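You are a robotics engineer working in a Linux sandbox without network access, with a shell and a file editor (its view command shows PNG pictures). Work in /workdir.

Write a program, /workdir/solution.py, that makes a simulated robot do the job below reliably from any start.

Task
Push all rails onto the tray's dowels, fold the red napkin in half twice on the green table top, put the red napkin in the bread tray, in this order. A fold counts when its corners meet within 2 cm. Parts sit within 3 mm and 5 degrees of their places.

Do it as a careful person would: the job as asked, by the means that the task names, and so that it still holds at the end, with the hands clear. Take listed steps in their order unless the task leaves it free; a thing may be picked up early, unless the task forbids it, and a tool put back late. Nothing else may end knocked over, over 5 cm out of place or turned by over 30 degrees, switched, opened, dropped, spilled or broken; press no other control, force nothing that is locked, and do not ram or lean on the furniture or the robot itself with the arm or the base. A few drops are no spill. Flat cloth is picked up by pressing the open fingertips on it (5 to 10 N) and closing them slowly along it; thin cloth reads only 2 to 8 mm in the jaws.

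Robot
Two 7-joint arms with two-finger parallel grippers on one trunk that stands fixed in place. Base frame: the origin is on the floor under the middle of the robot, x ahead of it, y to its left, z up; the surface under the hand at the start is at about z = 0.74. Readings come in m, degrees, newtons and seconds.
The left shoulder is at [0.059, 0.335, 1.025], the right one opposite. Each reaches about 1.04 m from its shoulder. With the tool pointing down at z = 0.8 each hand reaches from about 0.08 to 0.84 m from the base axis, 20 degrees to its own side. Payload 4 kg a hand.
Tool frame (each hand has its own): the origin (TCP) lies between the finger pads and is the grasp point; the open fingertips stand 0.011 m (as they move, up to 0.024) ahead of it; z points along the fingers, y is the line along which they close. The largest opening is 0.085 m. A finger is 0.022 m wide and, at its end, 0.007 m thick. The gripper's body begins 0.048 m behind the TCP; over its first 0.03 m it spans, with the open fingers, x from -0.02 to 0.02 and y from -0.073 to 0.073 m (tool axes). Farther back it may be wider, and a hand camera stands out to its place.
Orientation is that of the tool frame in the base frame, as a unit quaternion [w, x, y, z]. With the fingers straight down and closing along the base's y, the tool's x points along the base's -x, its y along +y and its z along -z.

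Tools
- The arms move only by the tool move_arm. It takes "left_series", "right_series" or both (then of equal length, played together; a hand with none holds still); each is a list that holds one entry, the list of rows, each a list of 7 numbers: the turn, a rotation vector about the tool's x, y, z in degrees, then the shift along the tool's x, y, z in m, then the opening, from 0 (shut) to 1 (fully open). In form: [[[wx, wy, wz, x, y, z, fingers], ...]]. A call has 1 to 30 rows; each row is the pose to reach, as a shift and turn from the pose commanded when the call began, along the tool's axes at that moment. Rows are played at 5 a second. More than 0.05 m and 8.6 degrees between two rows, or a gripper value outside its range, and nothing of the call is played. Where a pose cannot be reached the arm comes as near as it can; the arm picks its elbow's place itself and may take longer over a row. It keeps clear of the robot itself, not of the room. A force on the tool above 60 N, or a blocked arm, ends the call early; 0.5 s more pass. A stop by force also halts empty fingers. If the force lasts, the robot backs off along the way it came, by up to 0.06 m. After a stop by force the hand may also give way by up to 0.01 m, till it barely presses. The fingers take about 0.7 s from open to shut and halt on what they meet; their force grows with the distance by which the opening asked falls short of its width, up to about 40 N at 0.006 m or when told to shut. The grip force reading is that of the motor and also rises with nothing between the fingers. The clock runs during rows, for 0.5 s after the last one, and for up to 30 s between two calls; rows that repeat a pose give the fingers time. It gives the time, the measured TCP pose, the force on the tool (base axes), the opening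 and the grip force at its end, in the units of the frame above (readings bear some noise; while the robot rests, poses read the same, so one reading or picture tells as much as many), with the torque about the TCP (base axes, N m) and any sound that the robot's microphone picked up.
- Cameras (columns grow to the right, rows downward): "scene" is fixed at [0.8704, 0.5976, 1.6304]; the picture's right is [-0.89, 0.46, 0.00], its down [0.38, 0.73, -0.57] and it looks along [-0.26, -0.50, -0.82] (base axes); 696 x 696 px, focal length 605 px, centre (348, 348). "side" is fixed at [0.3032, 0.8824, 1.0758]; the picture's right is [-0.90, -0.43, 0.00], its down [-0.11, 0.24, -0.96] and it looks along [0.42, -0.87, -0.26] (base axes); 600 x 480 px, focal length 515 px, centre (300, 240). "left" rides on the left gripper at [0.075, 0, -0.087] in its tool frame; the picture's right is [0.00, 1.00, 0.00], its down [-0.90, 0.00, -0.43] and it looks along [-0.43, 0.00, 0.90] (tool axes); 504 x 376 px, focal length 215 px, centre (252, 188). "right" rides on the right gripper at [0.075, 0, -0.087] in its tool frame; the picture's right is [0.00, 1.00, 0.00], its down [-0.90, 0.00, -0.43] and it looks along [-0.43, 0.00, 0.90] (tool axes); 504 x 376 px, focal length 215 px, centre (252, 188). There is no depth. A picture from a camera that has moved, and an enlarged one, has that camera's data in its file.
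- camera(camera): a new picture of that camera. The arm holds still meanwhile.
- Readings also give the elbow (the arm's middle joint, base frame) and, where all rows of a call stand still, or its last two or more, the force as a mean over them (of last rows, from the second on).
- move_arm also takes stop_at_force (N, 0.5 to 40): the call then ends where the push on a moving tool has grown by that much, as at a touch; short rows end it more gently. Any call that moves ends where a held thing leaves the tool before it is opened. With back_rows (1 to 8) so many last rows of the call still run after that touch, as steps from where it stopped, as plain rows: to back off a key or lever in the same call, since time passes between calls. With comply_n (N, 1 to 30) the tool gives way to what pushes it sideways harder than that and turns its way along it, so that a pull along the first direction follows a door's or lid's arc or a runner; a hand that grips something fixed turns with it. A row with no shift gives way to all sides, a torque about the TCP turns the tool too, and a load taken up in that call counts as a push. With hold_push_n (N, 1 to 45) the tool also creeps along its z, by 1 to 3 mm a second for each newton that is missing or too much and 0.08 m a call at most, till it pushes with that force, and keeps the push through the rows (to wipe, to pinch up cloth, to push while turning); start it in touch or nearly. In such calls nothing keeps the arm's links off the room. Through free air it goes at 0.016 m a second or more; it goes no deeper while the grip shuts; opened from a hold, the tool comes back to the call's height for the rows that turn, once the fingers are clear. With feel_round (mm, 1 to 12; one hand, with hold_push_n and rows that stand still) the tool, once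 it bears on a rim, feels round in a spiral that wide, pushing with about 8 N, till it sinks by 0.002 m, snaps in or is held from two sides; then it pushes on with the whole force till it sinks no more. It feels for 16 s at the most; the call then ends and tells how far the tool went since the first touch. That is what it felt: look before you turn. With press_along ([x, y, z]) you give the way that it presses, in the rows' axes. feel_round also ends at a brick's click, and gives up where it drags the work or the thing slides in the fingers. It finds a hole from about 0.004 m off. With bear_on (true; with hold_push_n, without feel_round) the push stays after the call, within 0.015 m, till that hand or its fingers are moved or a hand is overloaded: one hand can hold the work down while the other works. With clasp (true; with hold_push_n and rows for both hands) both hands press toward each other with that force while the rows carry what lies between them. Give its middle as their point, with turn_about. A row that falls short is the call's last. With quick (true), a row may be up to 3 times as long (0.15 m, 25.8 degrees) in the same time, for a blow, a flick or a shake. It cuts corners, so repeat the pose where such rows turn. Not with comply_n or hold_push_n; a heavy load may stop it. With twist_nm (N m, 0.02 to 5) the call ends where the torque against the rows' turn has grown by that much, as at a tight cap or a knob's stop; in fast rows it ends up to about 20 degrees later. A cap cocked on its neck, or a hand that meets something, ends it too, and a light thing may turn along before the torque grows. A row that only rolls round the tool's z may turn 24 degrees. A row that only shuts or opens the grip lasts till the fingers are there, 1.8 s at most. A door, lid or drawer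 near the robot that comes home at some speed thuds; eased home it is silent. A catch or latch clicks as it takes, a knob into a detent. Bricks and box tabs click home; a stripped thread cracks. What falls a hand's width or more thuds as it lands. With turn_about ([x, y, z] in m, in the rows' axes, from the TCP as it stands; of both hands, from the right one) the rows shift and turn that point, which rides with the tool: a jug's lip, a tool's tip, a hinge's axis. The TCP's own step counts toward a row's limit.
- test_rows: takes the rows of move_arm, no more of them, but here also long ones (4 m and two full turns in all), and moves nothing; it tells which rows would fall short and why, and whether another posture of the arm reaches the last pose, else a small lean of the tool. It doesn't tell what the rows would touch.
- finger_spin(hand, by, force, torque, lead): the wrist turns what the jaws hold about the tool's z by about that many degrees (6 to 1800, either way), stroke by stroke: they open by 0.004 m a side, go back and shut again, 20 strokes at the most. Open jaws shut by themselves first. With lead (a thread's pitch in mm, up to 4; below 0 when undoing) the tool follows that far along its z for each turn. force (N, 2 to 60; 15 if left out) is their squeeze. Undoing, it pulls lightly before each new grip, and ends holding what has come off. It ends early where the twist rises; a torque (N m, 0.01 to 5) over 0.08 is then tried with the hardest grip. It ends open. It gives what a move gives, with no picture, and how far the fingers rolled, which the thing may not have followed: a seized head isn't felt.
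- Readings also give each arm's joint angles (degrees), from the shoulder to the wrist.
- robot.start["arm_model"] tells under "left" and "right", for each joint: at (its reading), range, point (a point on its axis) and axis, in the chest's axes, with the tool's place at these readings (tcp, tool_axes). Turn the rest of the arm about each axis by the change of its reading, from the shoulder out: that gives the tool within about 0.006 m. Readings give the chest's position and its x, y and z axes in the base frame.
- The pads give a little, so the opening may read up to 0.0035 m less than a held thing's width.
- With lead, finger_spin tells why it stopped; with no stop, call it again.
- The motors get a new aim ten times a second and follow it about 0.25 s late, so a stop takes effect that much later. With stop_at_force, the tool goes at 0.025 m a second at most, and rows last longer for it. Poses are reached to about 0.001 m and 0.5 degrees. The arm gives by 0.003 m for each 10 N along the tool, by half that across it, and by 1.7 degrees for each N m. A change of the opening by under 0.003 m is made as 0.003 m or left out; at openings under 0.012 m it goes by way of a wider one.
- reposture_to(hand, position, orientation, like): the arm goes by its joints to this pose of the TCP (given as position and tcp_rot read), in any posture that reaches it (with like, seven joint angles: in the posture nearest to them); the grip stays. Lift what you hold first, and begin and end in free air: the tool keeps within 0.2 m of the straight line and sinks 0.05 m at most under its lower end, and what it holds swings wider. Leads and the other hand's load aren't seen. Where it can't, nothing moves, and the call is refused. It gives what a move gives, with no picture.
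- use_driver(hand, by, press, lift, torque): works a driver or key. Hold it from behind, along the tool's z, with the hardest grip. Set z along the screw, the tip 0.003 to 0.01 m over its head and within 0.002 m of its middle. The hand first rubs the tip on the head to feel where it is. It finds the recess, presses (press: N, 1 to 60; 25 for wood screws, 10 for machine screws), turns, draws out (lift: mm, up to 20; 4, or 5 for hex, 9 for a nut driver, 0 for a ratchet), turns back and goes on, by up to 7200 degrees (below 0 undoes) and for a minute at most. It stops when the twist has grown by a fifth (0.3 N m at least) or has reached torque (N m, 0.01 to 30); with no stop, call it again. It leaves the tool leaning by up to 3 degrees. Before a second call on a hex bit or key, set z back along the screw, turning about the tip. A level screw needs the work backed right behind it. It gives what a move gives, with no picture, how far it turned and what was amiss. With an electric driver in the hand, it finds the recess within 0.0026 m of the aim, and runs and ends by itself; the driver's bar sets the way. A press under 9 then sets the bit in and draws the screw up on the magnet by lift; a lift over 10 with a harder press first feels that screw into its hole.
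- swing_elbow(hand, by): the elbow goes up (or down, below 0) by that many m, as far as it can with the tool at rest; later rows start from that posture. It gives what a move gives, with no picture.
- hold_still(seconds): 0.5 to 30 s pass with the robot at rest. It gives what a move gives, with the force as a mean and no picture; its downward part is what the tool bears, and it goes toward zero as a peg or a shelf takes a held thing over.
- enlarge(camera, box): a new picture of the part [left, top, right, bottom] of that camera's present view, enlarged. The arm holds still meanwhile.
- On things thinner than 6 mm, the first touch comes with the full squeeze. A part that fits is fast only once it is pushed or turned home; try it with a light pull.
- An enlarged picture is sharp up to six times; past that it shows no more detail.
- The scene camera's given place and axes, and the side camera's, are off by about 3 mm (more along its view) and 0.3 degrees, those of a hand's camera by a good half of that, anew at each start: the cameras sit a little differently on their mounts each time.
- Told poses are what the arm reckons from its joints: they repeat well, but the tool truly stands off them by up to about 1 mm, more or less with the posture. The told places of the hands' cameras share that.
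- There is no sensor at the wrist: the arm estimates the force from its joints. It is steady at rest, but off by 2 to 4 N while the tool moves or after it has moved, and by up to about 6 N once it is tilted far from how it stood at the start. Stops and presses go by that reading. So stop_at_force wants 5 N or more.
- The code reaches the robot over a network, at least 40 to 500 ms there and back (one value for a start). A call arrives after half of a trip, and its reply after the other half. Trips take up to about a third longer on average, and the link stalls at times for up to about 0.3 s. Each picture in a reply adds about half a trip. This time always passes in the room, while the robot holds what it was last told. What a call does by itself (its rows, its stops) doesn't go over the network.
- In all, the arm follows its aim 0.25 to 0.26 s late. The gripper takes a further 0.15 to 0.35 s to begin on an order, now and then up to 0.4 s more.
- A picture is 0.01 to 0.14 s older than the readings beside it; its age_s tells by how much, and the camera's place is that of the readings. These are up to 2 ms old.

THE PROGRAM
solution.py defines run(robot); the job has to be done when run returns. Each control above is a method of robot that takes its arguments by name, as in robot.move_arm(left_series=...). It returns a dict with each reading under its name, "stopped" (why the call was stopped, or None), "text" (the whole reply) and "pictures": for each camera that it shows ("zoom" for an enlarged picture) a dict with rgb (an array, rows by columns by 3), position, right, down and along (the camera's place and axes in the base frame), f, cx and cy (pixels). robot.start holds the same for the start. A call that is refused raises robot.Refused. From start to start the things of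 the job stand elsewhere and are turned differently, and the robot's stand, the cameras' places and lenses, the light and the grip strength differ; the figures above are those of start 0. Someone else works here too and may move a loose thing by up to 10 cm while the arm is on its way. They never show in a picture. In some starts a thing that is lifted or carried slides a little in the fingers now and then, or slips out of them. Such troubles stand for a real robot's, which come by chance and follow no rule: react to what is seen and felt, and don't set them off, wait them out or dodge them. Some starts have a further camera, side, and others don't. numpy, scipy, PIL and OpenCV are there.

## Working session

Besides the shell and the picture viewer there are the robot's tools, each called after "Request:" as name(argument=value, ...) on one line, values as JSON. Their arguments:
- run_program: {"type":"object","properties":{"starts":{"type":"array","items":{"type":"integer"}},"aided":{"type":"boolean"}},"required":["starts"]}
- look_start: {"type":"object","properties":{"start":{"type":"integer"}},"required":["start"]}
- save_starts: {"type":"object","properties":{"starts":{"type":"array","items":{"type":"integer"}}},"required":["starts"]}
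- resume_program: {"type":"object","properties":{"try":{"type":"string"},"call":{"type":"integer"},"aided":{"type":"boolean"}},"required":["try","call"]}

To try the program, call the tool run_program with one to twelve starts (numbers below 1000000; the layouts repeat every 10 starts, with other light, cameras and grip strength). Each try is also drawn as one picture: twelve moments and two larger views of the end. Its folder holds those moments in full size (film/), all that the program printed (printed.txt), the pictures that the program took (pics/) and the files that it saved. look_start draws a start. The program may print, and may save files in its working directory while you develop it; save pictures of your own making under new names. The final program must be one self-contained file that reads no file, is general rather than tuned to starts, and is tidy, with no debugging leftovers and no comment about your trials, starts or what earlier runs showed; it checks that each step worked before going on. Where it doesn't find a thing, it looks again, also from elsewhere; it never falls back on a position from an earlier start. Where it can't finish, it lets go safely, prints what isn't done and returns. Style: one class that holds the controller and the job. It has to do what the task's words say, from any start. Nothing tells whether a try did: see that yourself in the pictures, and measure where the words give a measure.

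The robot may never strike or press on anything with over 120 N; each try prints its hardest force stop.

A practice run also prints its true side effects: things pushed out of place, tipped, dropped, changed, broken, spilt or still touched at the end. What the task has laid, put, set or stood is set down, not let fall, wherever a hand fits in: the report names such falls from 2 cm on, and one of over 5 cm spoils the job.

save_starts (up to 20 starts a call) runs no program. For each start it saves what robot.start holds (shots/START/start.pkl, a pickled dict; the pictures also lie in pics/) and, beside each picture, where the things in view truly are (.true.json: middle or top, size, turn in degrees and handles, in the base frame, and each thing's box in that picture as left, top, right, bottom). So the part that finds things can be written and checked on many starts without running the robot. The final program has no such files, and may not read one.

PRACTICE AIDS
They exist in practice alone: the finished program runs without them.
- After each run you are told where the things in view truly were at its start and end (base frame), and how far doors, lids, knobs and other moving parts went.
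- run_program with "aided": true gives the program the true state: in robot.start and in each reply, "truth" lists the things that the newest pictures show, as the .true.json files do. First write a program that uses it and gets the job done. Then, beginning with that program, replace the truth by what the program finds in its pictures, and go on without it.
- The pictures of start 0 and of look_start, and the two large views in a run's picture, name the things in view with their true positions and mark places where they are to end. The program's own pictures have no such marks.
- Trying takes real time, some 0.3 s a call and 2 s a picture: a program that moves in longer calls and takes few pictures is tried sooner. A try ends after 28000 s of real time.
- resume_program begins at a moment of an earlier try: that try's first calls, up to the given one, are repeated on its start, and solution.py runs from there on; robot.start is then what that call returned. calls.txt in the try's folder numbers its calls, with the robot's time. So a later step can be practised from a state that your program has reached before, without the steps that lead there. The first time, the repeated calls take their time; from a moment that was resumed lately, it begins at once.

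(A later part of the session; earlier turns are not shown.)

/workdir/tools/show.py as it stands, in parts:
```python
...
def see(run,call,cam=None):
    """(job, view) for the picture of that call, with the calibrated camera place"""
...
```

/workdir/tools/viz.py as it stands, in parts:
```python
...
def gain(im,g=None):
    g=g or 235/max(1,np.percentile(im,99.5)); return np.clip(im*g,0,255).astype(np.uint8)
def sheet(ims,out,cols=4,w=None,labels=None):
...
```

View /tmp/m.png

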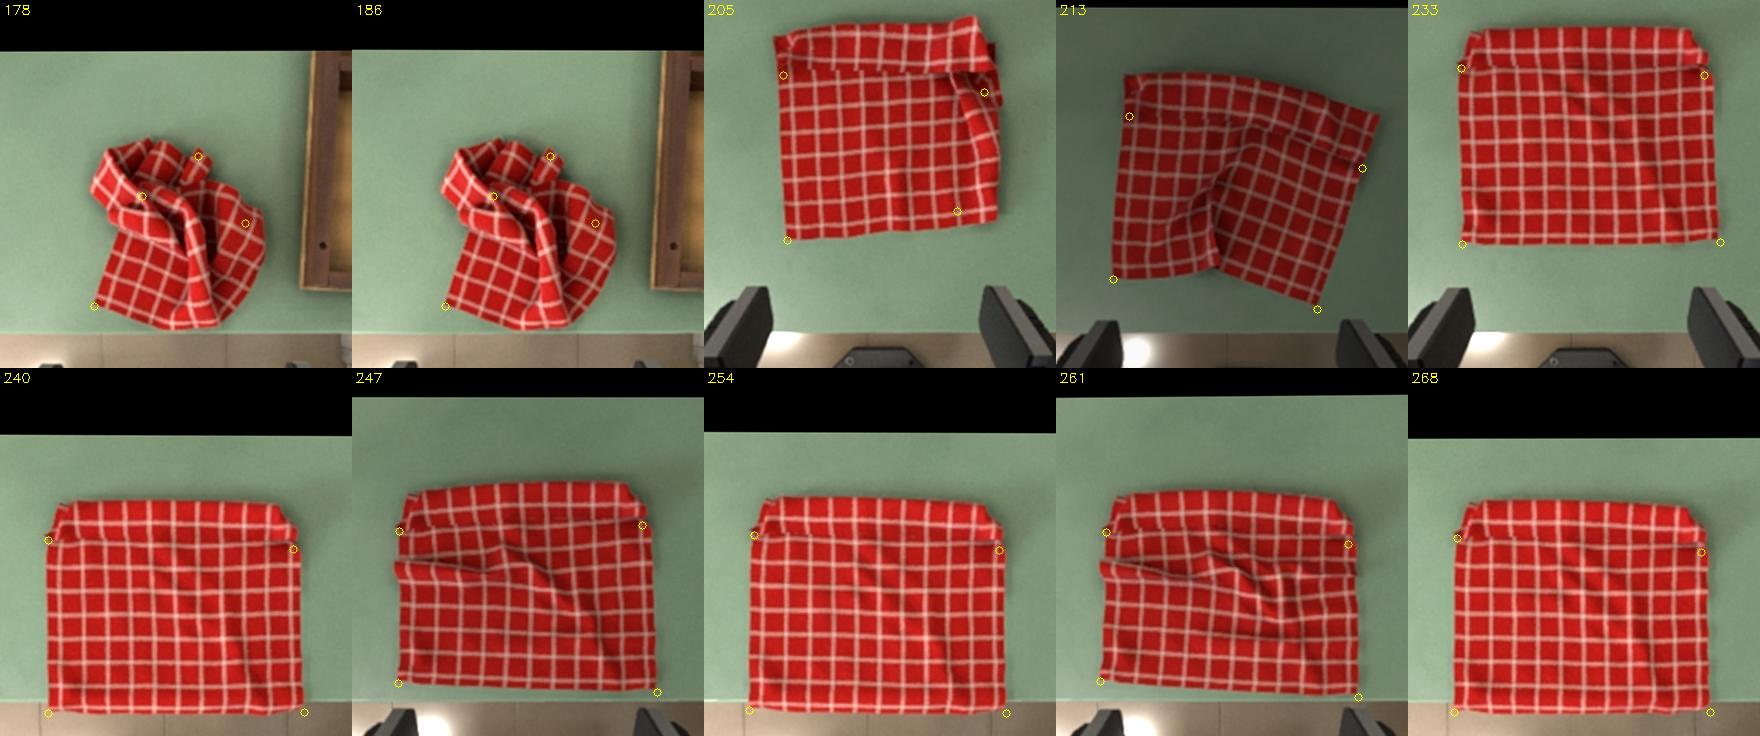

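```bash
cd /workdir && for s in 84 55; do echo == $s; awk '/measure_bench/{f=1} f' runs/056_start$s/log.txt | grep -v "fit_body\|find_hole\|track_tray\|  tray P\|touch $\|own_corners\|view_napkin\|lies_\|carried\|> hang\|> lay_out\|> scoop\|gaps" | head -62 | cut -c1-165; done
```

```text
== 84
< measure_bench = None [call 170 cpu 0.0]
   bench P([0.4995 0.     0.74  ]|[-0.1  0.   0. ])
   sides [0.21   0.2357] fill 0.75 folds None
   napkin [[674,-182,741],[724,-252,760],[641,-310,741],[537,-122,742]] open 0.36 pairs [ 88 103 132 149 214 228]
> drape (view)  [call 176 t=245]
< drape = False [call 176 cpu 0.1]
> spread (view, 0)  [call 176 t=245]
  > pinch ({left: ([ 0.537 -0.124  0.742], -62.5010, 0.9148, 0.87519354), right: ([ 0.65 -0.33  0.74], 124.38763, 0.0000, 0.0000)})  [call 176 t=245]
  ! pinch: the napkin is no longer where it was seen [call 181]
! spread: the napkin is no longer where it was seen [call 181]
Once more: the napkin is no longer where it was seen
   sides [0.2104 0.2373] fill 0.75 folds None
   napkin [[674,-182,741],[724,-252,760],[641,-310,741],[537,-122,743]] open 0.36 pairs [ 88 103 132 149 214 228]
> drape (view)  [call 184 t=260]
< drape = False [call 184 cpu 0.1]
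> spread (view, 1)  [call 184 t=260]
  > pinch ({left: ([ 0.538 -0.124  0.742], -63.8533, 0.8716, 0.88683593), right: ([ 0.648 -0.332  0.74 ], 117.990746, 0.0000, 0.0000)})  [call 184 t=260]
  ! pinch: the napkin is no longer where it was seen [call 189]
! spread: the napkin is no longer where it was seen [call 189]
Once more: the napkin is no longer where it was seen
   sides [0.2106 0.2354] fill 0.75 folds None
   napkin [[674,-182,741],[724,-253,759],[641,-310,741],[537,-122,743]] open 0.36 pairs [ 88 102 132 149 214 228]
> drape (view)  [call 192 t=276]
< drape = False [call 192 cpu 0.1]
> spread (view, 2)  [call 192 t=276]
  > pinch ({left: ([ 0.676 -0.122  0.74 ], -84.34129, 0.0000, 0.0000), right: ([ 0.648 -0.33   0.74 ], 119.643295, 0.0000, 0.0000)})  [call 192 t=276]
   sides [0.2117 0.3654] fill 0.65 folds None
   napkin [[848,147,749],[681,-60,741],[815,-171,741],[698,49,743]] open 0.49 pairs [110 174 179 249 266 319]
> drape (view)  [call 213 t=323]
< drape = False [call 213 cpu 0.2]
> spread (view, 0)  [call 213 t=323]
  > pinch ({left: ([0.699 0.048 0.742], -10.5982, 0.9120, 0.88531226), right: ([ 0.812 -0.134  0.74 ], 63.15866, 0.0000, 0.0000)})  [call 213 t=323]
      [223] row 3 (right hand): the held thing left the tool 
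  ! hang: stopped in row 3 (right hand): the held thing left the tool; the commanded pose is now the measured one [call 223]
! spread: stopped in row 3 (right hand): the held thing left the tool; the commanded pose is now the measured one [call 223]
Once more: stopped in row 3 (right hand): the held thing left the tool; the commanded pose is now the measured one
   sides [0.2652 0.2847] fill 0.72 folds None
   napkin [[647,133,741],[504,62,743],[641,114,741],[906,120,755]] open 0.55 pairs [ 19 146 159 259 265 406]
> drape (view)  [call 232 t=373]
< drape = False [call 232 cpu 0.1]
> spread (view, 1)  [call 232 t=373]
  > pinch ({left: ([0.66  0.222 0.74 ], -89.255936, 0.0000, 0.0000), right: ([0.506 0.06  0.742], 6.3309, 0.8852, 0.8895056)})  [call 232 t=373]
   sides [0.2402 0.3197] fill 0.86 folds None
   napkin [[882,38,742],[837,-100,742],[583,-88,741],[602,159,741]] open 0.63 pairs [145 247 254 305 324 349]
> drape (view)  [call 252 t=424]
< drape = True [call 258 cpu 0.2]
   sides [0.2927 0.3137] fill 0.82 folds None
   napkin [[796,129,741],[822,-59,742],[573,-119,741],[506,130,741]] open 0.72 pairs [189 256 257 290 333 368]
> spread (view, 0)  [call 262 t=448]
  > pinch ({left: ([0.509 0.127 0.742], -19.7924, 0.8701, 0.87767905), right: ([ 0.576 -0.12   0.742], 39.3560, 0.8956, 0.76749367)})  [call 262 t=448]
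   sides [0.2678 0.3202] fill 0.94 folds None
   napkin [[618,149,741],[632,-169,741],[817,-142,748],[835,152,760]] open 0.76 pairs [187 217 294 318 352 380]
> drag (P([ 0.6265 -0.0108  0.74  ]|[2.7 0.  0. ]), -0.0160)  [call 281 t=493]
   sides [0.27  0.318] fill 0.93 folds 0
   napkin [[485,160,738],[491,-159,728],[670,-141,749],[703,152,760]] open 0.76 pairs [181 219 295 319 353 377]
> drag (P([ 0.4895 -0.      0.74  ]|[1.6 0.  0. ]), 0.0350)  [call 288 t=507]
Once more: the hem did not stand out evenly
   sides [0.2362 0.3242] fill 0.93 folds 0
   napkin [[534,161,741],[523,-160,741],[676,-142,748],[719,147,759]] open 0.68 pairs [154 186 292 321 334 364]
> drag (P([ 0.5294 -0.0017  0.74  ]|[-1.7  0.   0. ]), -0.0130)  [call 295 t=518]
   sides [0.262 0.318] fill 0.92 folds 0
   napkin [[490,167,739],[491,-155,725],[667,-134,750],[684,158,759]] open 0.72 pairs [179 195 292 322 349 369]
== 55
< measure_bench = None [call 194 cpu 0.0]
   bench P([0.4995 0.     0.74  ]|[0. 0. 0.])
   sides [0.1968 0.2218] fill 0.74 folds None
   napkin [[727,-55,741],[767,-117,759],[688,-214,741],[616,12,741]] open 0.32 pairs [ 75 126 129 163 199 237]
> drape (view)  [call 200 t=331]
< drape = False [call 200 cpu 0.1]
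> spread (view, 0)  [call 200 t=331]
  > pinch ({left: ([0.617 0.01  0.742], -68.0798, 0.9149, 0.89228934), right: ([ 0.688 -0.211  0.742], 102.5594, 0.8919, 0.7216008)})  [call 200 t=331]
   sides [0.2698 0.3171] fill 0.97 folds None
   napkin [[611,157,741],[622,-163,741],[816,-146,757],[829,157,752]] open 0.81 pairs [195 218 303 320 366 381]
> drag (P([ 0.6177 -0.0041  0.74  ]|[2.5 0.  0. ]), -0.0160)  [call 220 t=382]
   sides [0.2681 0.3173] fill 0.97 folds 0
   napkin [[484,160,737],[483,-157,732],[678,-149,757],[704,152,752]] open 0.8 pairs [196 220 302 317 365 380]
> fold (P([0.4843 0.0009 0.74  ]|[0. 0. 0.]), 0.3143)  [call 227 t=399]
      lower corner ([0.5604 0.1592 0.742 ], -46.9815, 0.8989, 0.9059491)
       napkin [[710,158,910],[709,-158,908],[556,-162,745],[560,162,746]] open 0.53 pairs [222 223 316 324 388 391]
      lower corner ([ 0.5535 -0.1561  0.742 ], 35.0185, 0.6955, 0.67532367)
       napkin [[710,158,910],[709,-158,909],[556,-162,745],[560,162,746]] open 0.53 pairs [222 224 316 324 388 391]
      lower corner ([0.5594 0.1586 0.742 ], -44.2535, 0.9726, 0.9183485)
       napkin [[634,159,852],[625,-157,850],[556,-162,745],[560,162,746]] open 0.5 pairs [125 129 316 324 341 347]
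      lower corner ([ 0.5575 -0.1601  0.742 ], 44.2465, 0.9725, 0.88658285)
       napkin [[634,159,852],[625,-157,850],[556,-162,745],[560,162,746]] open 0.5 pairs [125 129 316 324 341 347]
     sides [0.162 0.322] fill 0.98 folds 0
     napkin [[558,162,745],[555,-160,744],[556,-162,743],[559,162,741]] open 0.5 pairs [  2   4 322 322 324 324]
   sides [0.16  0.324] fill 0.98 folds 1
   napkin [[558,162,745],[555,-160,744],[556,-162,743],[559,162,741]] open 0.5 pairs [  2   4 322 322 324 324]
> drag (P([ 0.637 -0.165  0.74 ]|[89.3  0.   0. ]), 0.0350)  [call 249 t=446]
   sides [0.1629 0.3243] fill 0.96 folds 1
   napkin [[844,109,744],[531,55,743],[529,55,743],[845,109,741]] open 0.51 pairs [  2   3 317 318 319 320]
> drag (P([ 0.5437 -0.0265  0.74  ]|[8.4 0.  0. ]), -0.0180)  [call 255 t=464]
   sides [0.1637 0.3249] fill 0.95 folds 1
   napkin [[791,110,744],[477,79,729],[476,78,726],[792,109,741]] open 0.5 pairs [  3   3 315 316 317 317]
> fold (P([ 0.4813 -0.0016  0.74  ]|[2.9 0.  0. ]), 0.1598)  [call 261 t=475]
      [265]  ['left hand out of reach, approached as far as the arm can: row 1 (row 1: the arm would meet the other arm; short by 0.021 m and 0.0 degrees)']
      lower corner ([0.5985 0.1229 0.742 ], -54.9815, 0.8304, 0.9198399)
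       napkin [[603,123,741],[715,74,924],[714,74,923],[599,119,742]] open 0.25 pairs [  1   5 218 219 220 220]
      lower corner ([ 0.5675 -0.0339  0.742 ], 43.0185, 0.4679, 0.0427477)
       napkin [[603,123,741],[715,74,924],[714,74,923],[599,119,742]] open 0.25 pairs [  1   5 218 219 220 220]
! fold: the lower edge does not lie flat [call 275]
Once more: the lower edge does not lie flat
   sides [0.1639 0.2872] fill 0.96 folds 1
   napkin [[594,130,741],[822,82,755],[817,79,753],[590,127,742]] open 0.45 pairs [  5   6 229 232 233 236]
> drag (P([0.5786 0.0513 0.74  ]|[-9.9  0.   0. ]), -0.0150)  [call 283 t=527]
   sides [0.1636 0.2895] fill 0.95 folds 1
   napkin [[491,85,740],[723,51,754],[719,48,752],[488,82,742]] open 0.44 pairs [  4   5 231 233 234 237]
> drag (P([0.4828 0.0048 0.74  ]|[-4.9  0.   0. ]), 0.0350)  [call 289 t=541]
Once more: the hem did not stand out evenly
   sides [0.1644 0.2867] fill 0.96 folds 1
   napkin [[542,87,741],[771,63,754],[767,59,752],[539,84,742]] open 0.44 pairs [  4   6 227 229 230 233]
> drag (P([0.5346 0.0066 0.74  ]|[-3.8  0.   0. ]), -0.0180)  [call 295 t=552]
   sides [0.1636 0.2901] fill 0.95 folds 1
   napkin [[487,84,736],[719,61,754],[715,58,752],[483,81,740]] open 0.44 pairs [  5   6 230 233 233 237]
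> drag (P([0.4801 0.0054 0.74  ]|[-2.9  0.   0. ]), 0.0350)  [call 301 t=563]
Once more: the hem did not stand out evenly
   sides [0.165  0.2833] fill 0.96 folds 1
   napkin [[541,83,741],[771,66,754],[766,62,752],[537,79,742]] open 0.44 pairs [  5   6 226 229 230 234]
> drag (P([0.5364 0.0023 0.74  ]|[-2.5  0.   0. ]), -0.0150)  [call 307 t=576]
   sides [0.1649 0.2905] fill 0.95 folds 1
   napkin [[489,82,739],[723,65,754],[718,62,752],[486,78,742]] open 0.44 pairs [  5   6 230 232 235 237]
> fold (P([0.4844 0.0008 0.74  ]|[-1.4  0.   0. ]), 0.1578)  [call 313 t=587]
      [314]  ['left hand out of reach, approached as far as the arm can: row 14 (row 14: the arm would meet the other arm; short by 0.02 m and 5.0 degrees)']
      [315]  ['left hand out of reach, approached as far as the arm can: row 1 (row 1: the arm would meet the other arm; short by 0.019 m and 5.0 degrees)']
```

```bash
cd /workdir && grep -H "out of reach" runs/05[126]*/log.txt | sed 's/runs.//; s/.log.txt//; s/ out of reach, approached as far as the arm can//' | cut -c1-220
```

```text
051_start49:      [239]  ['left hand: row 1 (row 1: the arm would meet the other arm; short by 0.021 m and 0.0 degrees)']
052_start45:      [253]  ['left hand: row 1 (row 1: the arm would meet the other arm; short by 0.021 m and 0.0 degrees)']
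052_start46:      [352]  ['left hand: row 1 (row 1: the arm would meet the other arm; short by 0.021 m and 0.0 degrees)']
052_start48:      [365]  ['left hand: row 1 (row 1: the arm would meet the other arm; short by 0.021 m and 0.0 degrees)']
056_start53:      [67]  ['right hand: row 4 (row 4: joint 4 at its end (1 is at the shoulder); short by 0.008 m and 3.0 degrees)']
056_start53:      [68]  ['right hand: row 1 (row 1: joint 4 at its end (1 is at the shoulder); short by 0.008 m and 2.0 degrees)']
056_start53:      [69]  ['right hand: row 1 (row 1: joint 4 at its end (1 is at the shoulder); short by 0.008 m and 2.0 degrees)']
056_start55:      [265]  ['left hand: row 1 (row 1: the arm would meet the other arm; short by 0.021 m and 0.0 degrees)']
056_start55:      [314]  ['left hand: row 14 (row 14: the arm would meet the other arm; short by 0.02 m and 5.0 degrees)']
056_start55:      [315]  ['left hand: row 1 (row 1: the arm would meet the other arm; short by 0.019 m and 5.0 degrees)']
056_start55:      [316]  ['left hand: row 1 (row 1: the arm would meet the other arm; short by 0.019 m and 5.0 degrees)']
056_start55:      [322]  ['left hand: row 1 (row 1: the arm would meet the other arm; short by 0.021 m and 0.0 degrees)']
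056_start56:      [368]  ['left hand: row 1 (row 1: the arm would meet the other arm; short by 0.021 m and 0.0 degrees)']
```

```bash
cd /workdir && grep -v "fit_body\|find_hole\|touch $" runs/056_start74/log.txt | grep -n "Once\|seated" | cut -c1-120 | uniq -f1 | head -30
```

```text
15:   seated []
47:   seated ['far']
61:Once more: the rail has slid far in the fingers
66:   seated ['far']
88:   seated ['far', 'divider']
99:Once more: stopped in row 11 (right hand): the held thing left the tool; the commanded pose is now the measured one
107:   seated []
125:   seated ['near']
159:Once more: the rail does not go onto its dowels
164:   seated ['near']
198:Once more: the rail does not go onto its dowels
203:   seated ['near']
237:Once more: the rail does not go onto its dowels
242:   seated ['near']
276:Once more: the rail does not go onto its dowels
281:   seated ['near']
315:Once more: the rail does not go onto its dowels
320:   seated ['near']
354:Once more: the rail does not go onto its dowels
359:   seated ['near']
393:Once more: the rail does not go onto its dowels
398:   seated ['near']
432:Once more: the rail does not go onto its dowels
437:   seated ['near']
452:Once more: stopped in row 5 (right hand): the held thing left the tool; the commanded pose is now the measured one
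456:   seated ['near']
499:Once more: the rail does not go onto its dowels
504:   seated ['near']
538:Once more: the rail does not go onto its dowels
542:   seated ['near']
```

View /workdir/runs/056_start74/film.png

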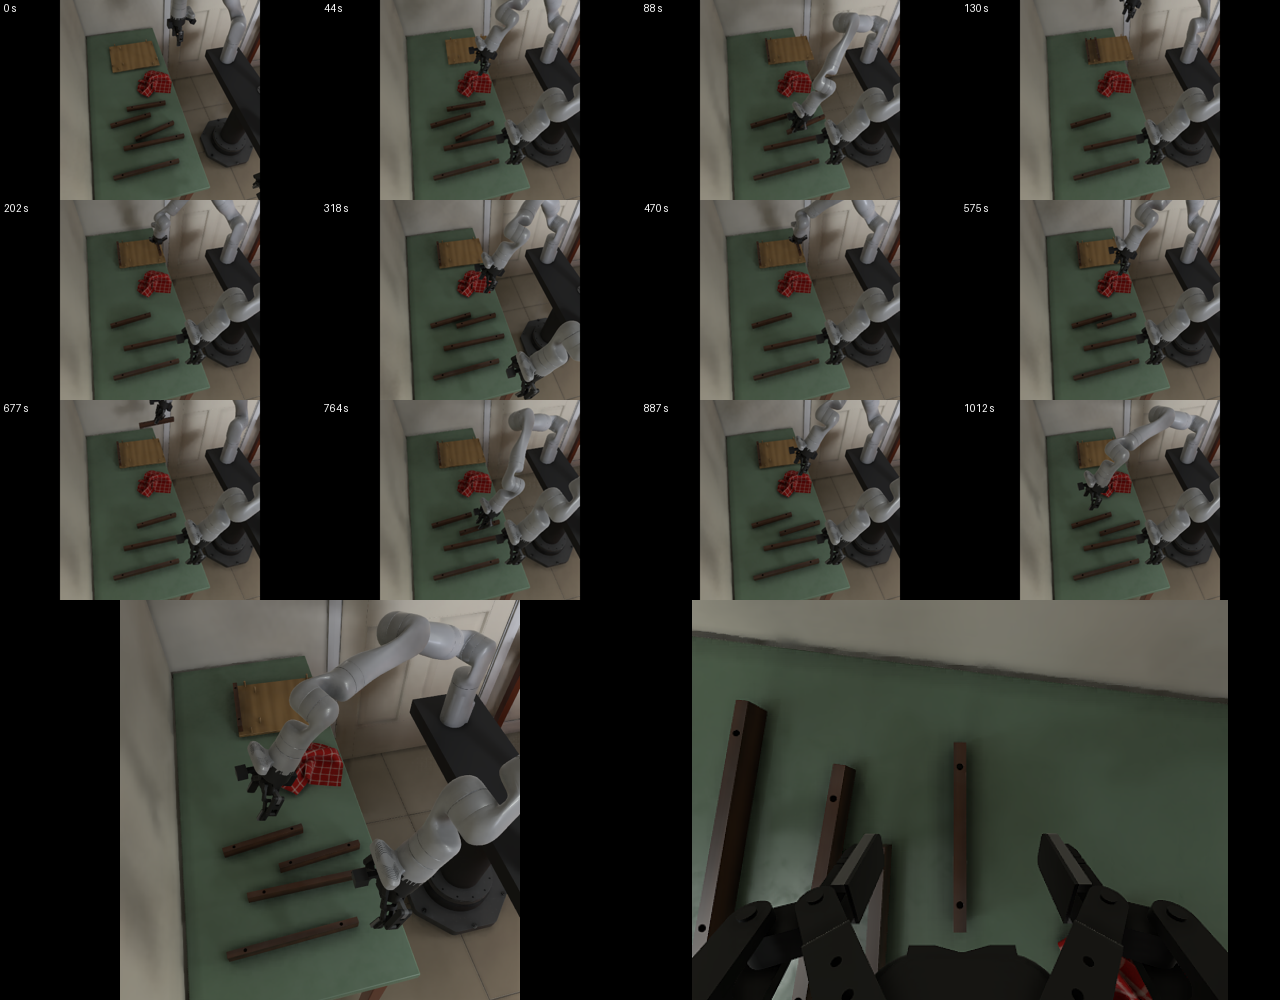

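```bash
cd /workdir && grep -v "fit_body\|find_hole\|touch $" runs/056_start74/log.txt | sed -n '1,14p;76,140p' | cut -c1-250
```

```text
> measure_tray ()  [call 0 t=0]
  < calibrate = None [call 3 cpu 0.1]
   mount left [ 75.3609  -0.6035 -87.2384] {'left'}
  < calibrate = None [call 4 cpu 0.1]
   mount right [ 75.874   -0.6124 -89.6015] {'left', 'right'}
  < find_tray = None [call 7 cpu 0.4]
  < track_tray = True [call 9 cpu 0.0]
     tray P([ 0.7093 -0.5145  0.747 ]|[0.2 0.  0. ]) err mm [-0.7  0.5] true yaw -90.0 tilt 0 table_z 0.7400
  < track_tray = True [call 11 cpu 0.0]
     tray P([ 0.7093 -0.5145  0.747 ]|[0.2 0.  0. ]) err mm [-0.7  0.5] true yaw -90.0 tilt 0 table_z 0.7400
   tray P([ 0.7093 -0.5145  0.747 ]|[0.2 0.  0. ]) err mm [-0.7  0.5] true yaw -90.0 tilt 0 table_z 0.7400
< track_tray = True [call 13 cpu 0.0]
   tray P([ 0.7093 -0.5146  0.747 ]|[0.1 0.  0. ]) err mm [-0.7  0.4] true yaw -90.0 tilt 0 table_z 0.7400
< check_slots = None [call 13 cpu 0.0]
< fetch_rail = P([-0.0073  0.      0.0148]|[  0.  -29.8 179.9]) [call 79 cpu 1.9]
> seat_rail (divider, P([-0.0073  0.      0.0148]|[  0.  -29.8 179.9]))  [call 79 t=110]
  < rail_in_hand = (P([-0.0072  0.0001  0.0149]|[  -0.4  -29.8 -179.9]), [251.7798 178.2162], view) [call 80 cpu 0.1]
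  < rail_in_hand = (P([-0.0072  0.0001  0.0149]|[  -0.4  -29.8 -179.9]), [253.1304 178.4813], view) [call 82 cpu 0.0]
  < track_tray = True [call 83 cpu 0.1]
     tray P([ 0.589  -0.5592  0.747 ]|[-2.9  0.   0. ]) err mm [1.  1.8] true yaw -93.0 tilt 1 table_z 0.7400
  > push_rail (P([ 0.6741 -0.5623  0.7835]|[ -93.3  -29.8 -179.9]))  [call 87 t=120]
  < push_rail = True [call 89 cpu 0.0]
     off goal mm [-0.5 -0.6 -0.3] [-0.7, 0.4, 0.1]
< track_tray = True [call 93 cpu 0.1]
   tray P([ 0.5872 -0.5611  0.747 ]|[-2.5  0.   0. ]) err mm [-0.8 -0.1] true yaw -93.0 tilt 1 table_z 0.7400
< check_slots = None [call 93 cpu 0.0]
   seated ['far', 'divider']
   true: [('s', [0.744, -0.568, 0.767], -93.0, 1), ('s', [0.811, 0.026, 0.755], 6.0, 0), ('s', [0.673, -0.565, 0.767], 87.0, 1), ('l', [0.71, 0.189, 0.755], 0.0, 0), ('l', [0.777, 0.321, 0.755], 2.0, 0)]
< find_rails = () [call 93 cpu 0.2]
   true: [('s', [0.744, -0.568, 0.767], -93.0, 1), ('s', [0.811, 0.026, 0.755], 6.0, 0), ('s', [0.673, -0.565, 0.767], 87.0, 1), ('l', [0.71, 0.189, 0.755], 0.0, 0), ('l', [0.777, 0.321, 0.755], 2.0, 0)]
> put_tray_back ()  [call 93 t=130]
  > slide_tray ([0.1256 0.0392 0.    ])  [call 93 t=130]
    < track_tray = False [call 95 cpu 0.1]
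       tray P([ 0.5873 -0.561   0.747 ]|[-2.5  0.   0. ]) err mm [-0.7  0. ] true yaw -93.0 tilt 1 table_z 0.7400
      [98] row 11 (right hand): the held thing left the tool 
  ! slide_tray: stopped in row 11 (right hand): the held thing left the tool; the commanded pose is now the measured one [call 98]
! put_tray_back: stopped in row 11 (right hand): the held thing left the tool; the commanded pose is now the measured one [call 98]
Once more: stopped in row 11 (right hand): the held thing left the tool; the commanded pose is now the measured one
< track_tray = False [call 101 cpu 0.0]
   tray P([ 0.5873 -0.561   0.747 ]|[-2.5  0.   0. ]) err mm [-66.7 -23. ] true yaw -93.0 tilt 0 table_z 0.7400
< find_tray = None [call 102 cpu 0.1]
   tray P([ 0.6132 -0.5057  0.747 ]|[-92.1  -0.    0. ]) err mm [-40.8  32.3] true yaw -93.0 tilt 0 table_z 0.7400
< track_tray = True [call 104 cpu 0.0]
   tray P([ 0.6137 -0.5055  0.747 ]|[-92.2  -0.    0. ]) err mm [-40.3  32.5] true yaw -93.0 tilt 0 table_z 0.7400
< check_slots = None [call 107 cpu 0.1]
   seated []
   true: [('s', [0.81, -0.545, 0.767], -93.0, 0), ('s', [0.811, 0.026, 0.755], 6.0, 0), ('s', [0.739, -0.542, 0.767], 87.0, 0), ('l', [0.71, 0.189, 0.755], 0.0, 0), ('l', [0.777, 0.321, 0.755], 2.0, 0)]
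< find_rails = ((short, P([ 0.7324 -0.5394  0.76  ]|[88.  0.  0.]), False), (short, P([ 0.795 -0.542  0.767]|[-90.   0.   0.]), True)) [call 107 cpu 0.5]
   true: [('s', [0.81, -0.545, 0.767], -93.0, 0), ('s', [0.811, 0.026, 0.755], 6.0, 0), ('s', [0.739, -0.542, 0.767], 87.0, 0), ('l', [0.71, 0.189, 0.755], 0.0, 0), ('l', [0.777, 0.321, 0.755], 2.0, 0)]
< free_place = P([0.67  0.06  0.755]|[5. 0. 0.]) [call 111 cpu 0.2]
> rescue_rail (right, (short, P([ 0.7324 -0.5394  0.76  ]|[88.  0.  0.]), False), P([0.67  0.06  0.755]|[5. 0. 0.]))  [call 111 t=149]
  < find_rails = ((short, P([ 0.7401 -0.5404  0.767 ]|[88.  0.  0.]), True), (short, P([ 0.8081 -0.5428  0.767 ]|[88.  0.  0.]), True)) [call 114 cpu 0.4]
     true: [('s', [0.81, -0.545, 0.767], -93.0, 0), ('s', [0.811, 0.026, 0.755], 6.0, 0), ('s', [0.739, -0.542, 0.767], 87.0, 0), ('l', [0.71, 0.189, 0.755], 0.0, 0), ('l', [0.777, 0.321, 0.755], 2.0, 0)]
  > draw_off_dowel (right)  [call 117 t=163]
  > lay_rail (right, P([-0.0792 -0.     -0.032 ]|[   0.   -30.1 -179.8]), P([0.67  0.06  0.755]|[5. 0. 0.]), 0.0300)  [call 120 t=167]
   true: [('s', [0.81, -0.545, 0.767], -92.0, 0), ('s', [0.811, 0.026, 0.755], 6.0, 0), ('s', [0.671, 0.059, 0.755], -175.0, 0), ('l', [0.71, 0.189, 0.755], 0.0, 0), ('l', [0.777, 0.321, 0.755], 2.0, 0)]
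< track_tray = False [call 126 cpu 0.0]
   tray P([ 0.6137 -0.5055  0.747 ]|[-92.3  -0.    0. ]) err mm [-40.3  33.5] true yaw -92.0 tilt 0 table_z 0.7400
< find_tray = None [call 127 cpu 0.2]
   tray P([ 0.6548 -0.5378  0.747 ]|[178.   0.  -0.]) err mm [0.8 1.2] true yaw -92.0 tilt 0 table_z 0.7400
< track_tray = True [call 129 cpu 0.0]
   tray P([ 0.6543 -0.5388  0.747 ]|[177.9  -0.    0. ]) err mm [0.3 0.2] true yaw -92.0 tilt 0 table_z 0.7400
< check_slots = None [call 129 cpu 0.0]
   seated ['near']
   true: [('s', [0.81, -0.545, 0.767], -92.0, 0), ('s', [0.811, 0.026, 0.755], 6.0, 0), ('s', [0.671, 0.059, 0.755], -175.0, 0), ('l', [0.71, 0.189, 0.755], 0.0, 0), ('l', [0.777, 0.321, 0.755], 2.0, 0)]
< find_rails = () [call 129 cpu 0.3]
   true: [('s', [0.81, -0.545, 0.767], -92.0, 0), ('s', [0.811, 0.026, 0.755], 6.0, 0), ('s', [0.671, 0.059, 0.755], -175.0, 0), ('l', [0.71, 0.189, 0.755], 0.0, 0), ('l', [0.777, 0.321, 0.755], 2.0, 0)]
> draw_tray_near (far)  [call 129 t=183]
> fetch_rail (short, 0)  [call 129 t=183]
  < find_rails = ((long, P([0.782  0.3225 0.755 ]|[2. 0. 0.]), True), (short, P([0.8132 0.0288 0.755 ]|[6. 0. 0.]), True), (short, P([0.6751 0.0615 0.755 ]|[4. 0. 0.]), True), (long, P([0.711 0.192 0.755]|[0. 0. 0.]), True)) [call 133 cpu 1.3]
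     true: [('s', [0.81, -0.545, 0.767], -92.0, 0), ('s', [0.811, 0.026, 0.755], 6.0, 0), ('s', [0.671, 0.059, 0.755], -175.0, 0), ('l', [0.71, 0.189, 0.755], 0.0, 0), ('l', [0.777, 0.321, 0.755], 2.0, 0)]
  > pick_rail (right, (short, P([0.6751 0.0615 0.755 ]|[4. 0. 0.]), True))  [call 133 t=187]
  < pick_rail = P([-0.0083  0.      0.0133]|[  0.  -29.8 179.9]) [call 138 cpu 0.1]
< fetch_rail = P([-0.0083  0.      0.0133]|[  0.  -29.8 179.9]) [call 138 cpu 1.5]
> seat_rail (far, P([-0.0083  0.      0.0133]|[  0.  -29.8 179.9]))  [call 138 t=197]
  < rail_in_hand = (P([-0.008   0.0001  0.0135]|[ -0.1 -29.8 179.9]), [252.949  181.5662], view) [call 139 cpu 0.1]
  < rail_in_hand = (P([-0.008   0.0001  0.0135]|[ -0.1 -29.8 179.9]), [253.8498 181.5768], view) [call 141 cpu 0.0]
  < track_tray = False [call 142 cpu 0.0]
     tray P([ 0.6535 -0.5385  0.747 ]|[177.8  -0.    0. ]) err mm [-0.5  0.5] true yaw -92.0 tilt 0 table_z 0.7400
```

```bash
cd /workdir && cat > /tmp/t1.py <<'EOF'
import sys; sys.path.insert(0,'/workdir/tools')
from show import *
ims=[];lab=[]
for run,call in (('056_start74',101),('056_start74',104),('056_start84',181),('056_start64',183)):
    j,v=see(run,call); ims+= [viz.gain(v['rgb'])]; lab+=[f'{run} {call}']
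viz.sheet(ims,'/tmp/m.png',2,756,lab)
EOF
python3 /tmp/t1.py; grep -v "fit_body\|find_hole\|touch $" runs/056_start53/log.txt | grep -B22 -A12 "does not get" | head -48 | cut -c1-200
```

```text
  ! pick_rail: the jaws did not close on the rail [call 52]
! fetch_rail: the jaws did not close on the rail [call 52]
Once more: the jaws did not close on the rail
< track_tray = True [call 55 cpu 0.0]
   tray P([ 0.6023 -0.5037  0.747 ]|[-3.  0. -0.]) err mm [1.3 1.3] true yaw -93.0 tilt 1 table_z 0.7400
< check_slots = None [call 57 cpu 0.1]
   seated ['far']
   true: [('s', [0.757, -0.513, 0.767], -93.0, 1), ('s', [0.641, 0.372, 0.755], -151.0, 0), ('s', [0.624, 0.188, 0.755], 11.0, 0), ('l', [0.701, 0.235, 0.755], -4.0, 0), ('l', [0.726, 0.281, 0.755], -
< find_rails = () [call 57 cpu 0.1]
   true: [('s', [0.757, -0.513, 0.767], -93.0, 1), ('s', [0.641, 0.372, 0.755], -151.0, 0), ('s', [0.624, 0.188, 0.755], 11.0, 0), ('l', [0.701, 0.235, 0.755], -4.0, 0), ('l', [0.726, 0.281, 0.755], -
> draw_tray_near (divider)  [call 57 t=89]
> fetch_rail (short, 1)  [call 57 t=89]
  < find_rails = ((short, P([0.644  0.3715 0.755 ]|[30.  0.  0.]), True), (long, P([0.73  0.281 0.755]|[0. 0. 0.]), True), (long, P([0.706  0.2391 0.755 ]|[-6.  0.  0.]), True), (short, P([0.6766 0.20
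     true: [('s', [0.757, -0.513, 0.767], -93.0, 1), ('s', [0.641, 0.372, 0.755], -151.0, 0), ('s', [0.624, 0.188, 0.755], 11.0, 0), ('l', [0.701, 0.235, 0.755], -4.0, 0), ('l', [0.726, 0.281, 0.755],
  > pick_rail (right, (short, P([0.6766 0.2057 0.755 ]|[18.  0.  0.]), True))  [call 61 t=94]
  < free_place = P([0.66  0.05  0.755]|[0. 0. 0.]) [call 63 cpu 0.2]
  > rescue_rail (right, (short, P([0.6766 0.2057 0.755 ]|[18.  0.  0.]), True), P([0.66  0.05  0.755]|[0. 0. 0.]))  [call 63 t=100]
    < find_rails = ((long, P([0.7016 0.2336 0.755 ]|[-4.  0.  0.]), True), (long, P([0.7263 0.2742 0.755 ]|[2. 0. 0.]), True), (short, P([0.629  0.1876 0.755 ]|[10.  0.  0.]), True)) [call 66 cpu 0.6]
       true: [('s', [0.757, -0.513, 0.767], -93.0, 1), ('s', [0.641, 0.372, 0.755], -151.0, 0), ('s', [0.624, 0.188, 0.755], 11.0, 0), ('l', [0.701, 0.235, 0.755], -4.0, 0), ('l', [0.726, 0.281, 0.755
      [67]  ['right hand out of reach, approached as far as the arm can: row 4 (row 4: joint 4 at its end (1 is at the shoulder); short by 0.008 m and 3.0 degrees)']
      [68]  ['right hand out of reach, approached as far as the arm can: row 1 (row 1: joint 4 at its end (1 is at the shoulder); short by 0.008 m and 2.0 degrees)']
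      [69]  ['right hand out of reach, approached as far as the arm can: row 1 (row 1: joint 4 at its end (1 is at the shoulder); short by 0.008 m and 2.0 degrees)']
  ! rescue_rail: the right hand does not get to its place [call 69]
! fetch_rail: the right hand does not get to its place [call 69]
Once more: the right hand does not get to its place
< track_tray = True [call 71 cpu 0.0]
   tray P([ 0.6016 -0.5048  0.747 ]|[-3.  0. -0.]) err mm [0.6 0.2] true yaw -93.0 tilt 1 table_z 0.7400
< check_slots = None [call 71 cpu 0.0]
   seated ['far']
   true: [('s', [0.757, -0.513, 0.767], -93.0, 1), ('s', [0.641, 0.372, 0.755], -151.0, 0), ('s', [0.624, 0.188, 0.755], 11.0, 0), ('l', [0.701, 0.235, 0.755], -4.0, 0), ('l', [0.726, 0.281, 0.755], -
< find_rails = () [call 71 cpu 0.1]
   true: [('s', [0.757, -0.513, 0.767], -93.0, 1), ('s', [0.641, 0.372, 0.755], -151.0, 0), ('s', [0.624, 0.188, 0.755], 11.0, 0), ('l', [0.701, 0.235, 0.755], -4.0, 0), ('l', [0.726, 0.281, 0.755], -
> draw_tray_near (divider)  [call 71 t=113]
> fetch_rail (short, 2)  [call 71 t=113]
  < find_rails = ((long, P([0.7022 0.2366 0.755 ]|[-4.  0.  0.]), True), (long, P([0.727 0.282 0.755]|[0. 0. 0.]), True), (short, P([0.6318 0.1911 0.755 ]|[10.  0.  0.]), True), (short, P([0.6404 0.36
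     true: [('s', [0.757, -0.513, 0.767], -93.0, 1), ('s', [0.641, 0.372, 0.755], -151.0, 0), ('s', [0.624, 0.188, 0.755], 11.0, 0), ('l', [0.701, 0.235, 0.755], -4.0, 0), ('l', [0.726, 0.281, 0.755],
  < free_place = P([0.66  0.05  0.755]|[0. 0. 0.]) [call 75 cpu 0.2]
```

View /tmp/m.png

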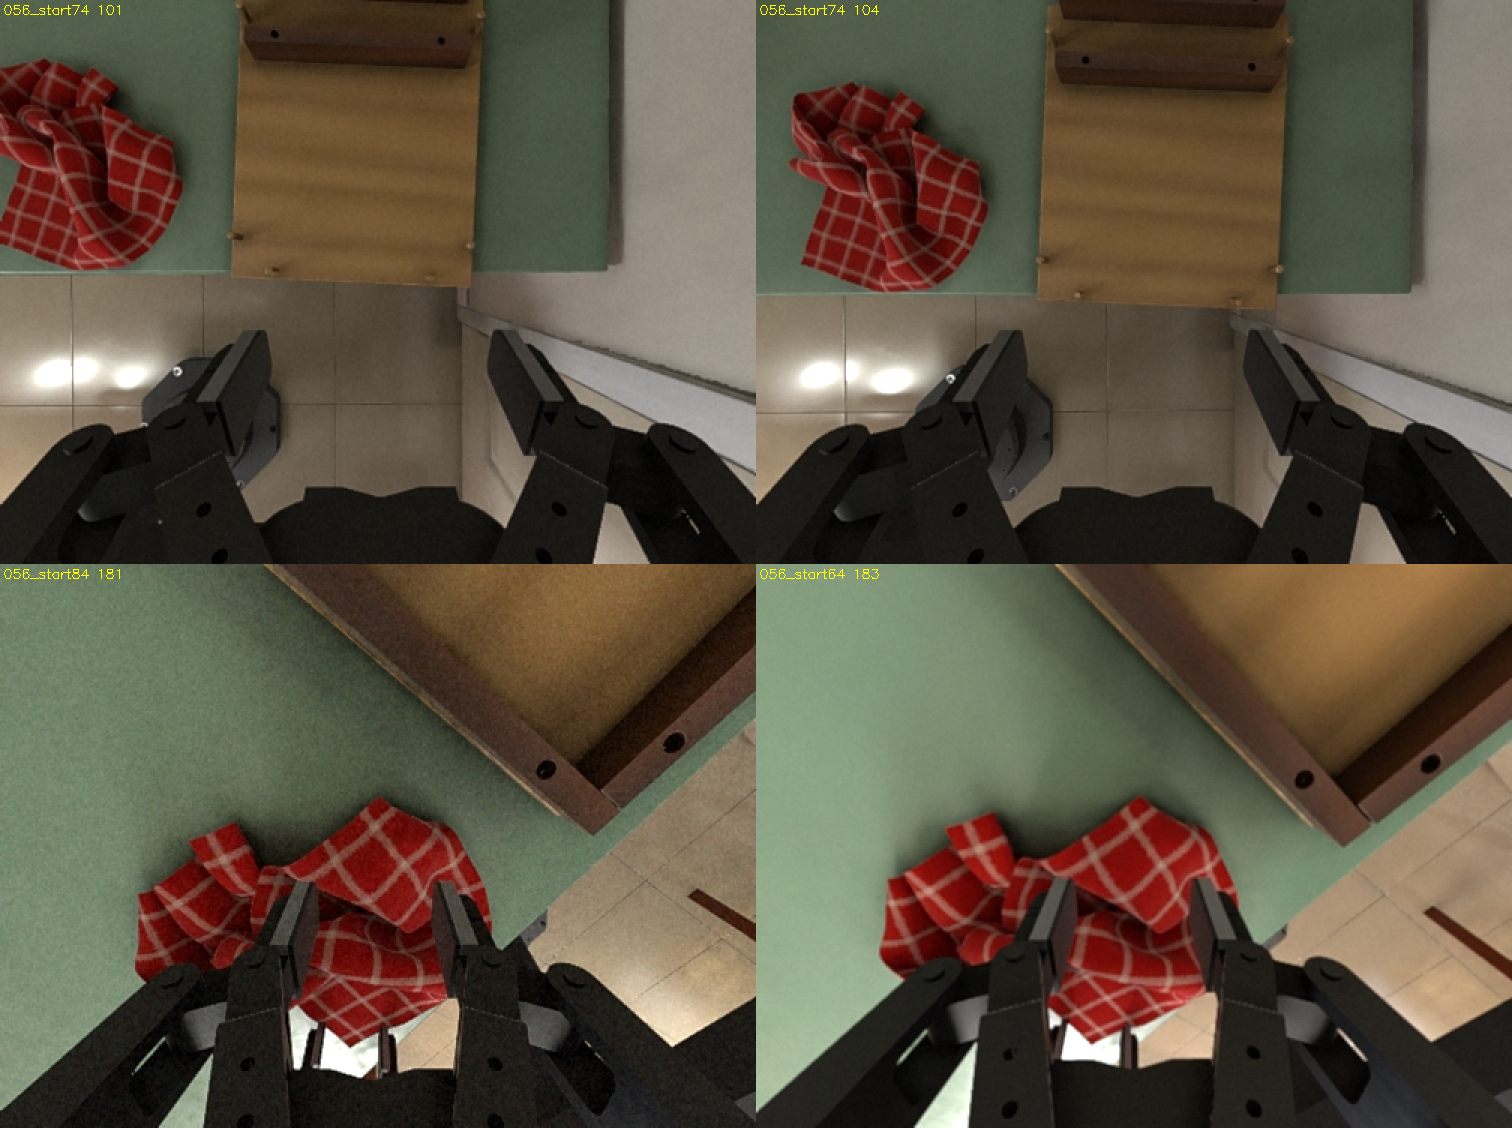

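```bash
cd /workdir && for s in 54 55; do echo == $s; grep -v "fit_body\|find_hole\|touch $\|track_tray\|tray P\|check_slots\|draw_tray_near\|^!" runs/056_start$s/log.txt | grep -m1 -B9 -A14 "Once more: the rail is not where" | cut -c1-215; done
```

```text
== 54
> fetch_rail (long, 0)  [call 149 t=288]
  < find_rails = ((long, P([0.7759 0.3214 0.755 ]|[2. 0. 0.]), True), (long, P([ 0.7144 -0.7012  0.755 ]|[-2.  0.  0.]), True)) [call 154 cpu 1.3]
     true: [('s', [0.867, -0.526, 0.767], -92.0, 0), ('s', [0.555, -0.515, 0.767], -92.0, 180), ('s', [0.795, -0.524, 0.767], 88.0, 0), ('l', [0.707, -0.647, 0.767], -2.0, 0), ('l', [0.777, 0.321, 0.755], 2.0, 0)]
  > pick_rail (right, (long, P([ 0.7144 -0.7012  0.755 ]|[-2.  0.  0.]), True))  [call 154 t=295]
  < free_place = P([0.71  0.05  0.755]|[0. 0. 0.]) [call 156 cpu 0.2]
  > rescue_rail (right, (long, P([ 0.7144 -0.7012  0.755 ]|[-2.  0.  0.]), True), P([0.71  0.05  0.755]|[0. 0. 0.]))  [call 156 t=303]
    < find_rails = () [call 159 cpu 0.5]
       true: [('s', [0.867, -0.526, 0.767], -92.0, 0), ('s', [0.555, -0.515, 0.767], -92.0, 180), ('s', [0.795, -0.524, 0.767], 88.0, 0), ('l', [0.707, -0.647, 0.767], -2.0, 0), ('l', [0.777, 0.321, 0.755], 2.0, 0)]
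  ! rescue_rail: the rail is not where it was seen [call 159]
Once more: the rail is not where it was seen
   seated ['far', 'divider', 'near', 'right']
   true: [('s', [0.867, -0.526, 0.767], -92.0, 0), ('s', [0.555, -0.515, 0.767], -92.0, 180), ('s', [0.795, -0.524, 0.767], 88.0, 0), ('l', [0.707, -0.647, 0.767], -2.0, 0), ('l', [0.777, 0.321, 0.755], 2.0, 0)]
< find_rails = () [call 161 cpu 0.5]
   true: [('s', [0.867, -0.526, 0.767], -92.0, 0), ('s', [0.555, -0.515, 0.767], -92.0, 180), ('s', [0.795, -0.524, 0.767], 88.0, 0), ('l', [0.707, -0.647, 0.767], -2.0, 0), ('l', [0.777, 0.321, 0.755], 2.0, 0)]
> put_tray_back ()  [call 161 t=311]
> fetch_rail (long, 1)  [call 161 t=311]
  < find_rails = ((long, P([0.7759 0.3224 0.755 ]|[2. 0. 0.]), True), (long, P([ 0.7144 -0.7022  0.755 ]|[-2.  0.  0.]), True)) [call 165 cpu 1.5]
     true: [('s', [0.867, -0.526, 0.767], -92.0, 0), ('s', [0.555, -0.515, 0.767], -92.0, 180), ('s', [0.795, -0.524, 0.767], 88.0, 0), ('l', [0.707, -0.647, 0.767], -2.0, 0), ('l', [0.777, 0.321, 0.755], 2.0, 0)]
  > pick_rail (right, (long, P([ 0.7144 -0.7022  0.755 ]|[-2.  0.  0.]), True))  [call 165 t=316]
  < free_place = P([0.72  0.05  0.755]|[0. 0. 0.]) [call 167 cpu 0.2]
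  > rescue_rail (right, (long, P([ 0.7144 -0.7022  0.755 ]|[-2.  0.  0.]), True), P([0.72  0.05  0.755]|[0. 0. 0.]))  [call 167 t=325]
    < find_rails = () [call 170 cpu 0.4]
       true: [('s', [0.867, -0.526, 0.767], -92.0, 0), ('s', [0.555, -0.515, 0.767], -92.0, 180), ('s', [0.795, -0.524, 0.767], 88.0, 0), ('l', [0.707, -0.647, 0.767], -2.0, 0), ('l', [0.777, 0.321, 0.755], 2.0, 0)]
  ! rescue_rail: the rail is not where it was seen [call 170]
== 55
> fetch_rail (long, 0)  [call 133 t=218]
  < find_rails = ((long, P([0.7352 0.3787 0.755 ]|[-4.  0.  0.]), True), (long, P([ 0.6958 -0.5901  0.755 ]|[-2.  0.  0.]), True)) [call 137 cpu 1.5]
     true: [('s', [0.867, -0.423, 0.767], 89.0, 0), ('s', [0.796, -0.421, 0.767], -91.0, 0), ('s', [0.555, -0.416, 0.767], -91.0, 0), ('l', [0.708, -0.546, 0.767], -1.0, 0), ('l', [0.739, 0.38, 0.755], 176.0, 0)]
  > pick_rail (right, (long, P([ 0.6958 -0.5901  0.755 ]|[-2.  0.  0.]), True))  [call 137 t=221]
  < free_place = P([0.7   0.05  0.755]|[0. 0. 0.]) [call 139 cpu 0.2]
  > rescue_rail (right, (long, P([ 0.6958 -0.5901  0.755 ]|[-2.  0.  0.]), True), P([0.7   0.05  0.755]|[0. 0. 0.]))  [call 139 t=228]
    < find_rails = () [call 142 cpu 0.2]
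       true: [('s', [0.867, -0.423, 0.767], 89.0, 0), ('s', [0.796, -0.421, 0.767], -91.0, 0), ('s', [0.555, -0.416, 0.767], -91.0, 0), ('l', [0.708, -0.546, 0.767], -1.0, 0), ('l', [0.739, 0.38, 0.755], 176.0, 0)]
  ! rescue_rail: the rail is not where it was seen [call 142]
Once more: the rail is not where it was seen
   seated ['far', 'divider', 'near', 'right']
   true: [('s', [0.867, -0.423, 0.767], 89.0, 0), ('s', [0.796, -0.421, 0.767], -91.0, 0), ('s', [0.555, -0.416, 0.767], -91.0, 0), ('l', [0.708, -0.546, 0.767], -1.0, 0), ('l', [0.739, 0.38, 0.755], 176.0, 0)]
< find_rails = () [call 144 cpu 0.3]
   true: [('s', [0.867, -0.423, 0.767], 89.0, 0), ('s', [0.796, -0.421, 0.767], -91.0, 0), ('s', [0.555, -0.416, 0.767], -91.0, 0), ('l', [0.708, -0.546, 0.767], -1.0, 0), ('l', [0.739, 0.38, 0.755], 176.0, 0)]
> put_tray_back ()  [call 144 t=234]
> fetch_rail (long, 1)  [call 144 t=234]
  < find_rails = ((long, P([0.7352 0.3787 0.755 ]|[-4.  0.  0.]), True), (long, P([ 0.6958 -0.5901  0.755 ]|[-2.  0.  0.]), True)) [call 148 cpu 1.3]
     true: [('s', [0.867, -0.423, 0.767], 89.0, 0), ('s', [0.796, -0.421, 0.767], -91.0, 0), ('s', [0.555, -0.416, 0.767], -91.0, 0), ('l', [0.708, -0.546, 0.767], -1.0, 0), ('l', [0.739, 0.38, 0.755], 176.0, 0)]
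  > pick_rail (right, (long, P([ 0.6958 -0.5901  0.755 ]|[-2.  0.  0.]), True))  [call 148 t=238]
  < free_place = P([0.7   0.05  0.755]|[0. 0. 0.]) [call 150 cpu 0.2]
  > rescue_rail (right, (long, P([ 0.6958 -0.5901  0.755 ]|[-2.  0.  0.]), True), P([0.7   0.05  0.755]|[0. 0. 0.]))  [call 150 t=244]
    < find_rails = () [call 153 cpu 0.3]
       true: [('s', [0.867, -0.423, 0.767], 89.0, 0), ('s', [0.796, -0.421, 0.767], -91.0, 0), ('s', [0.555, -0.416, 0.767], -91.0, 0), ('l', [0.708, -0.546, 0.767], -1.0, 0), ('l', [0.739, 0.38, 0.755], 176.0, 0)]
  ! rescue_rail: the rail is not where it was seen [call 153]
```

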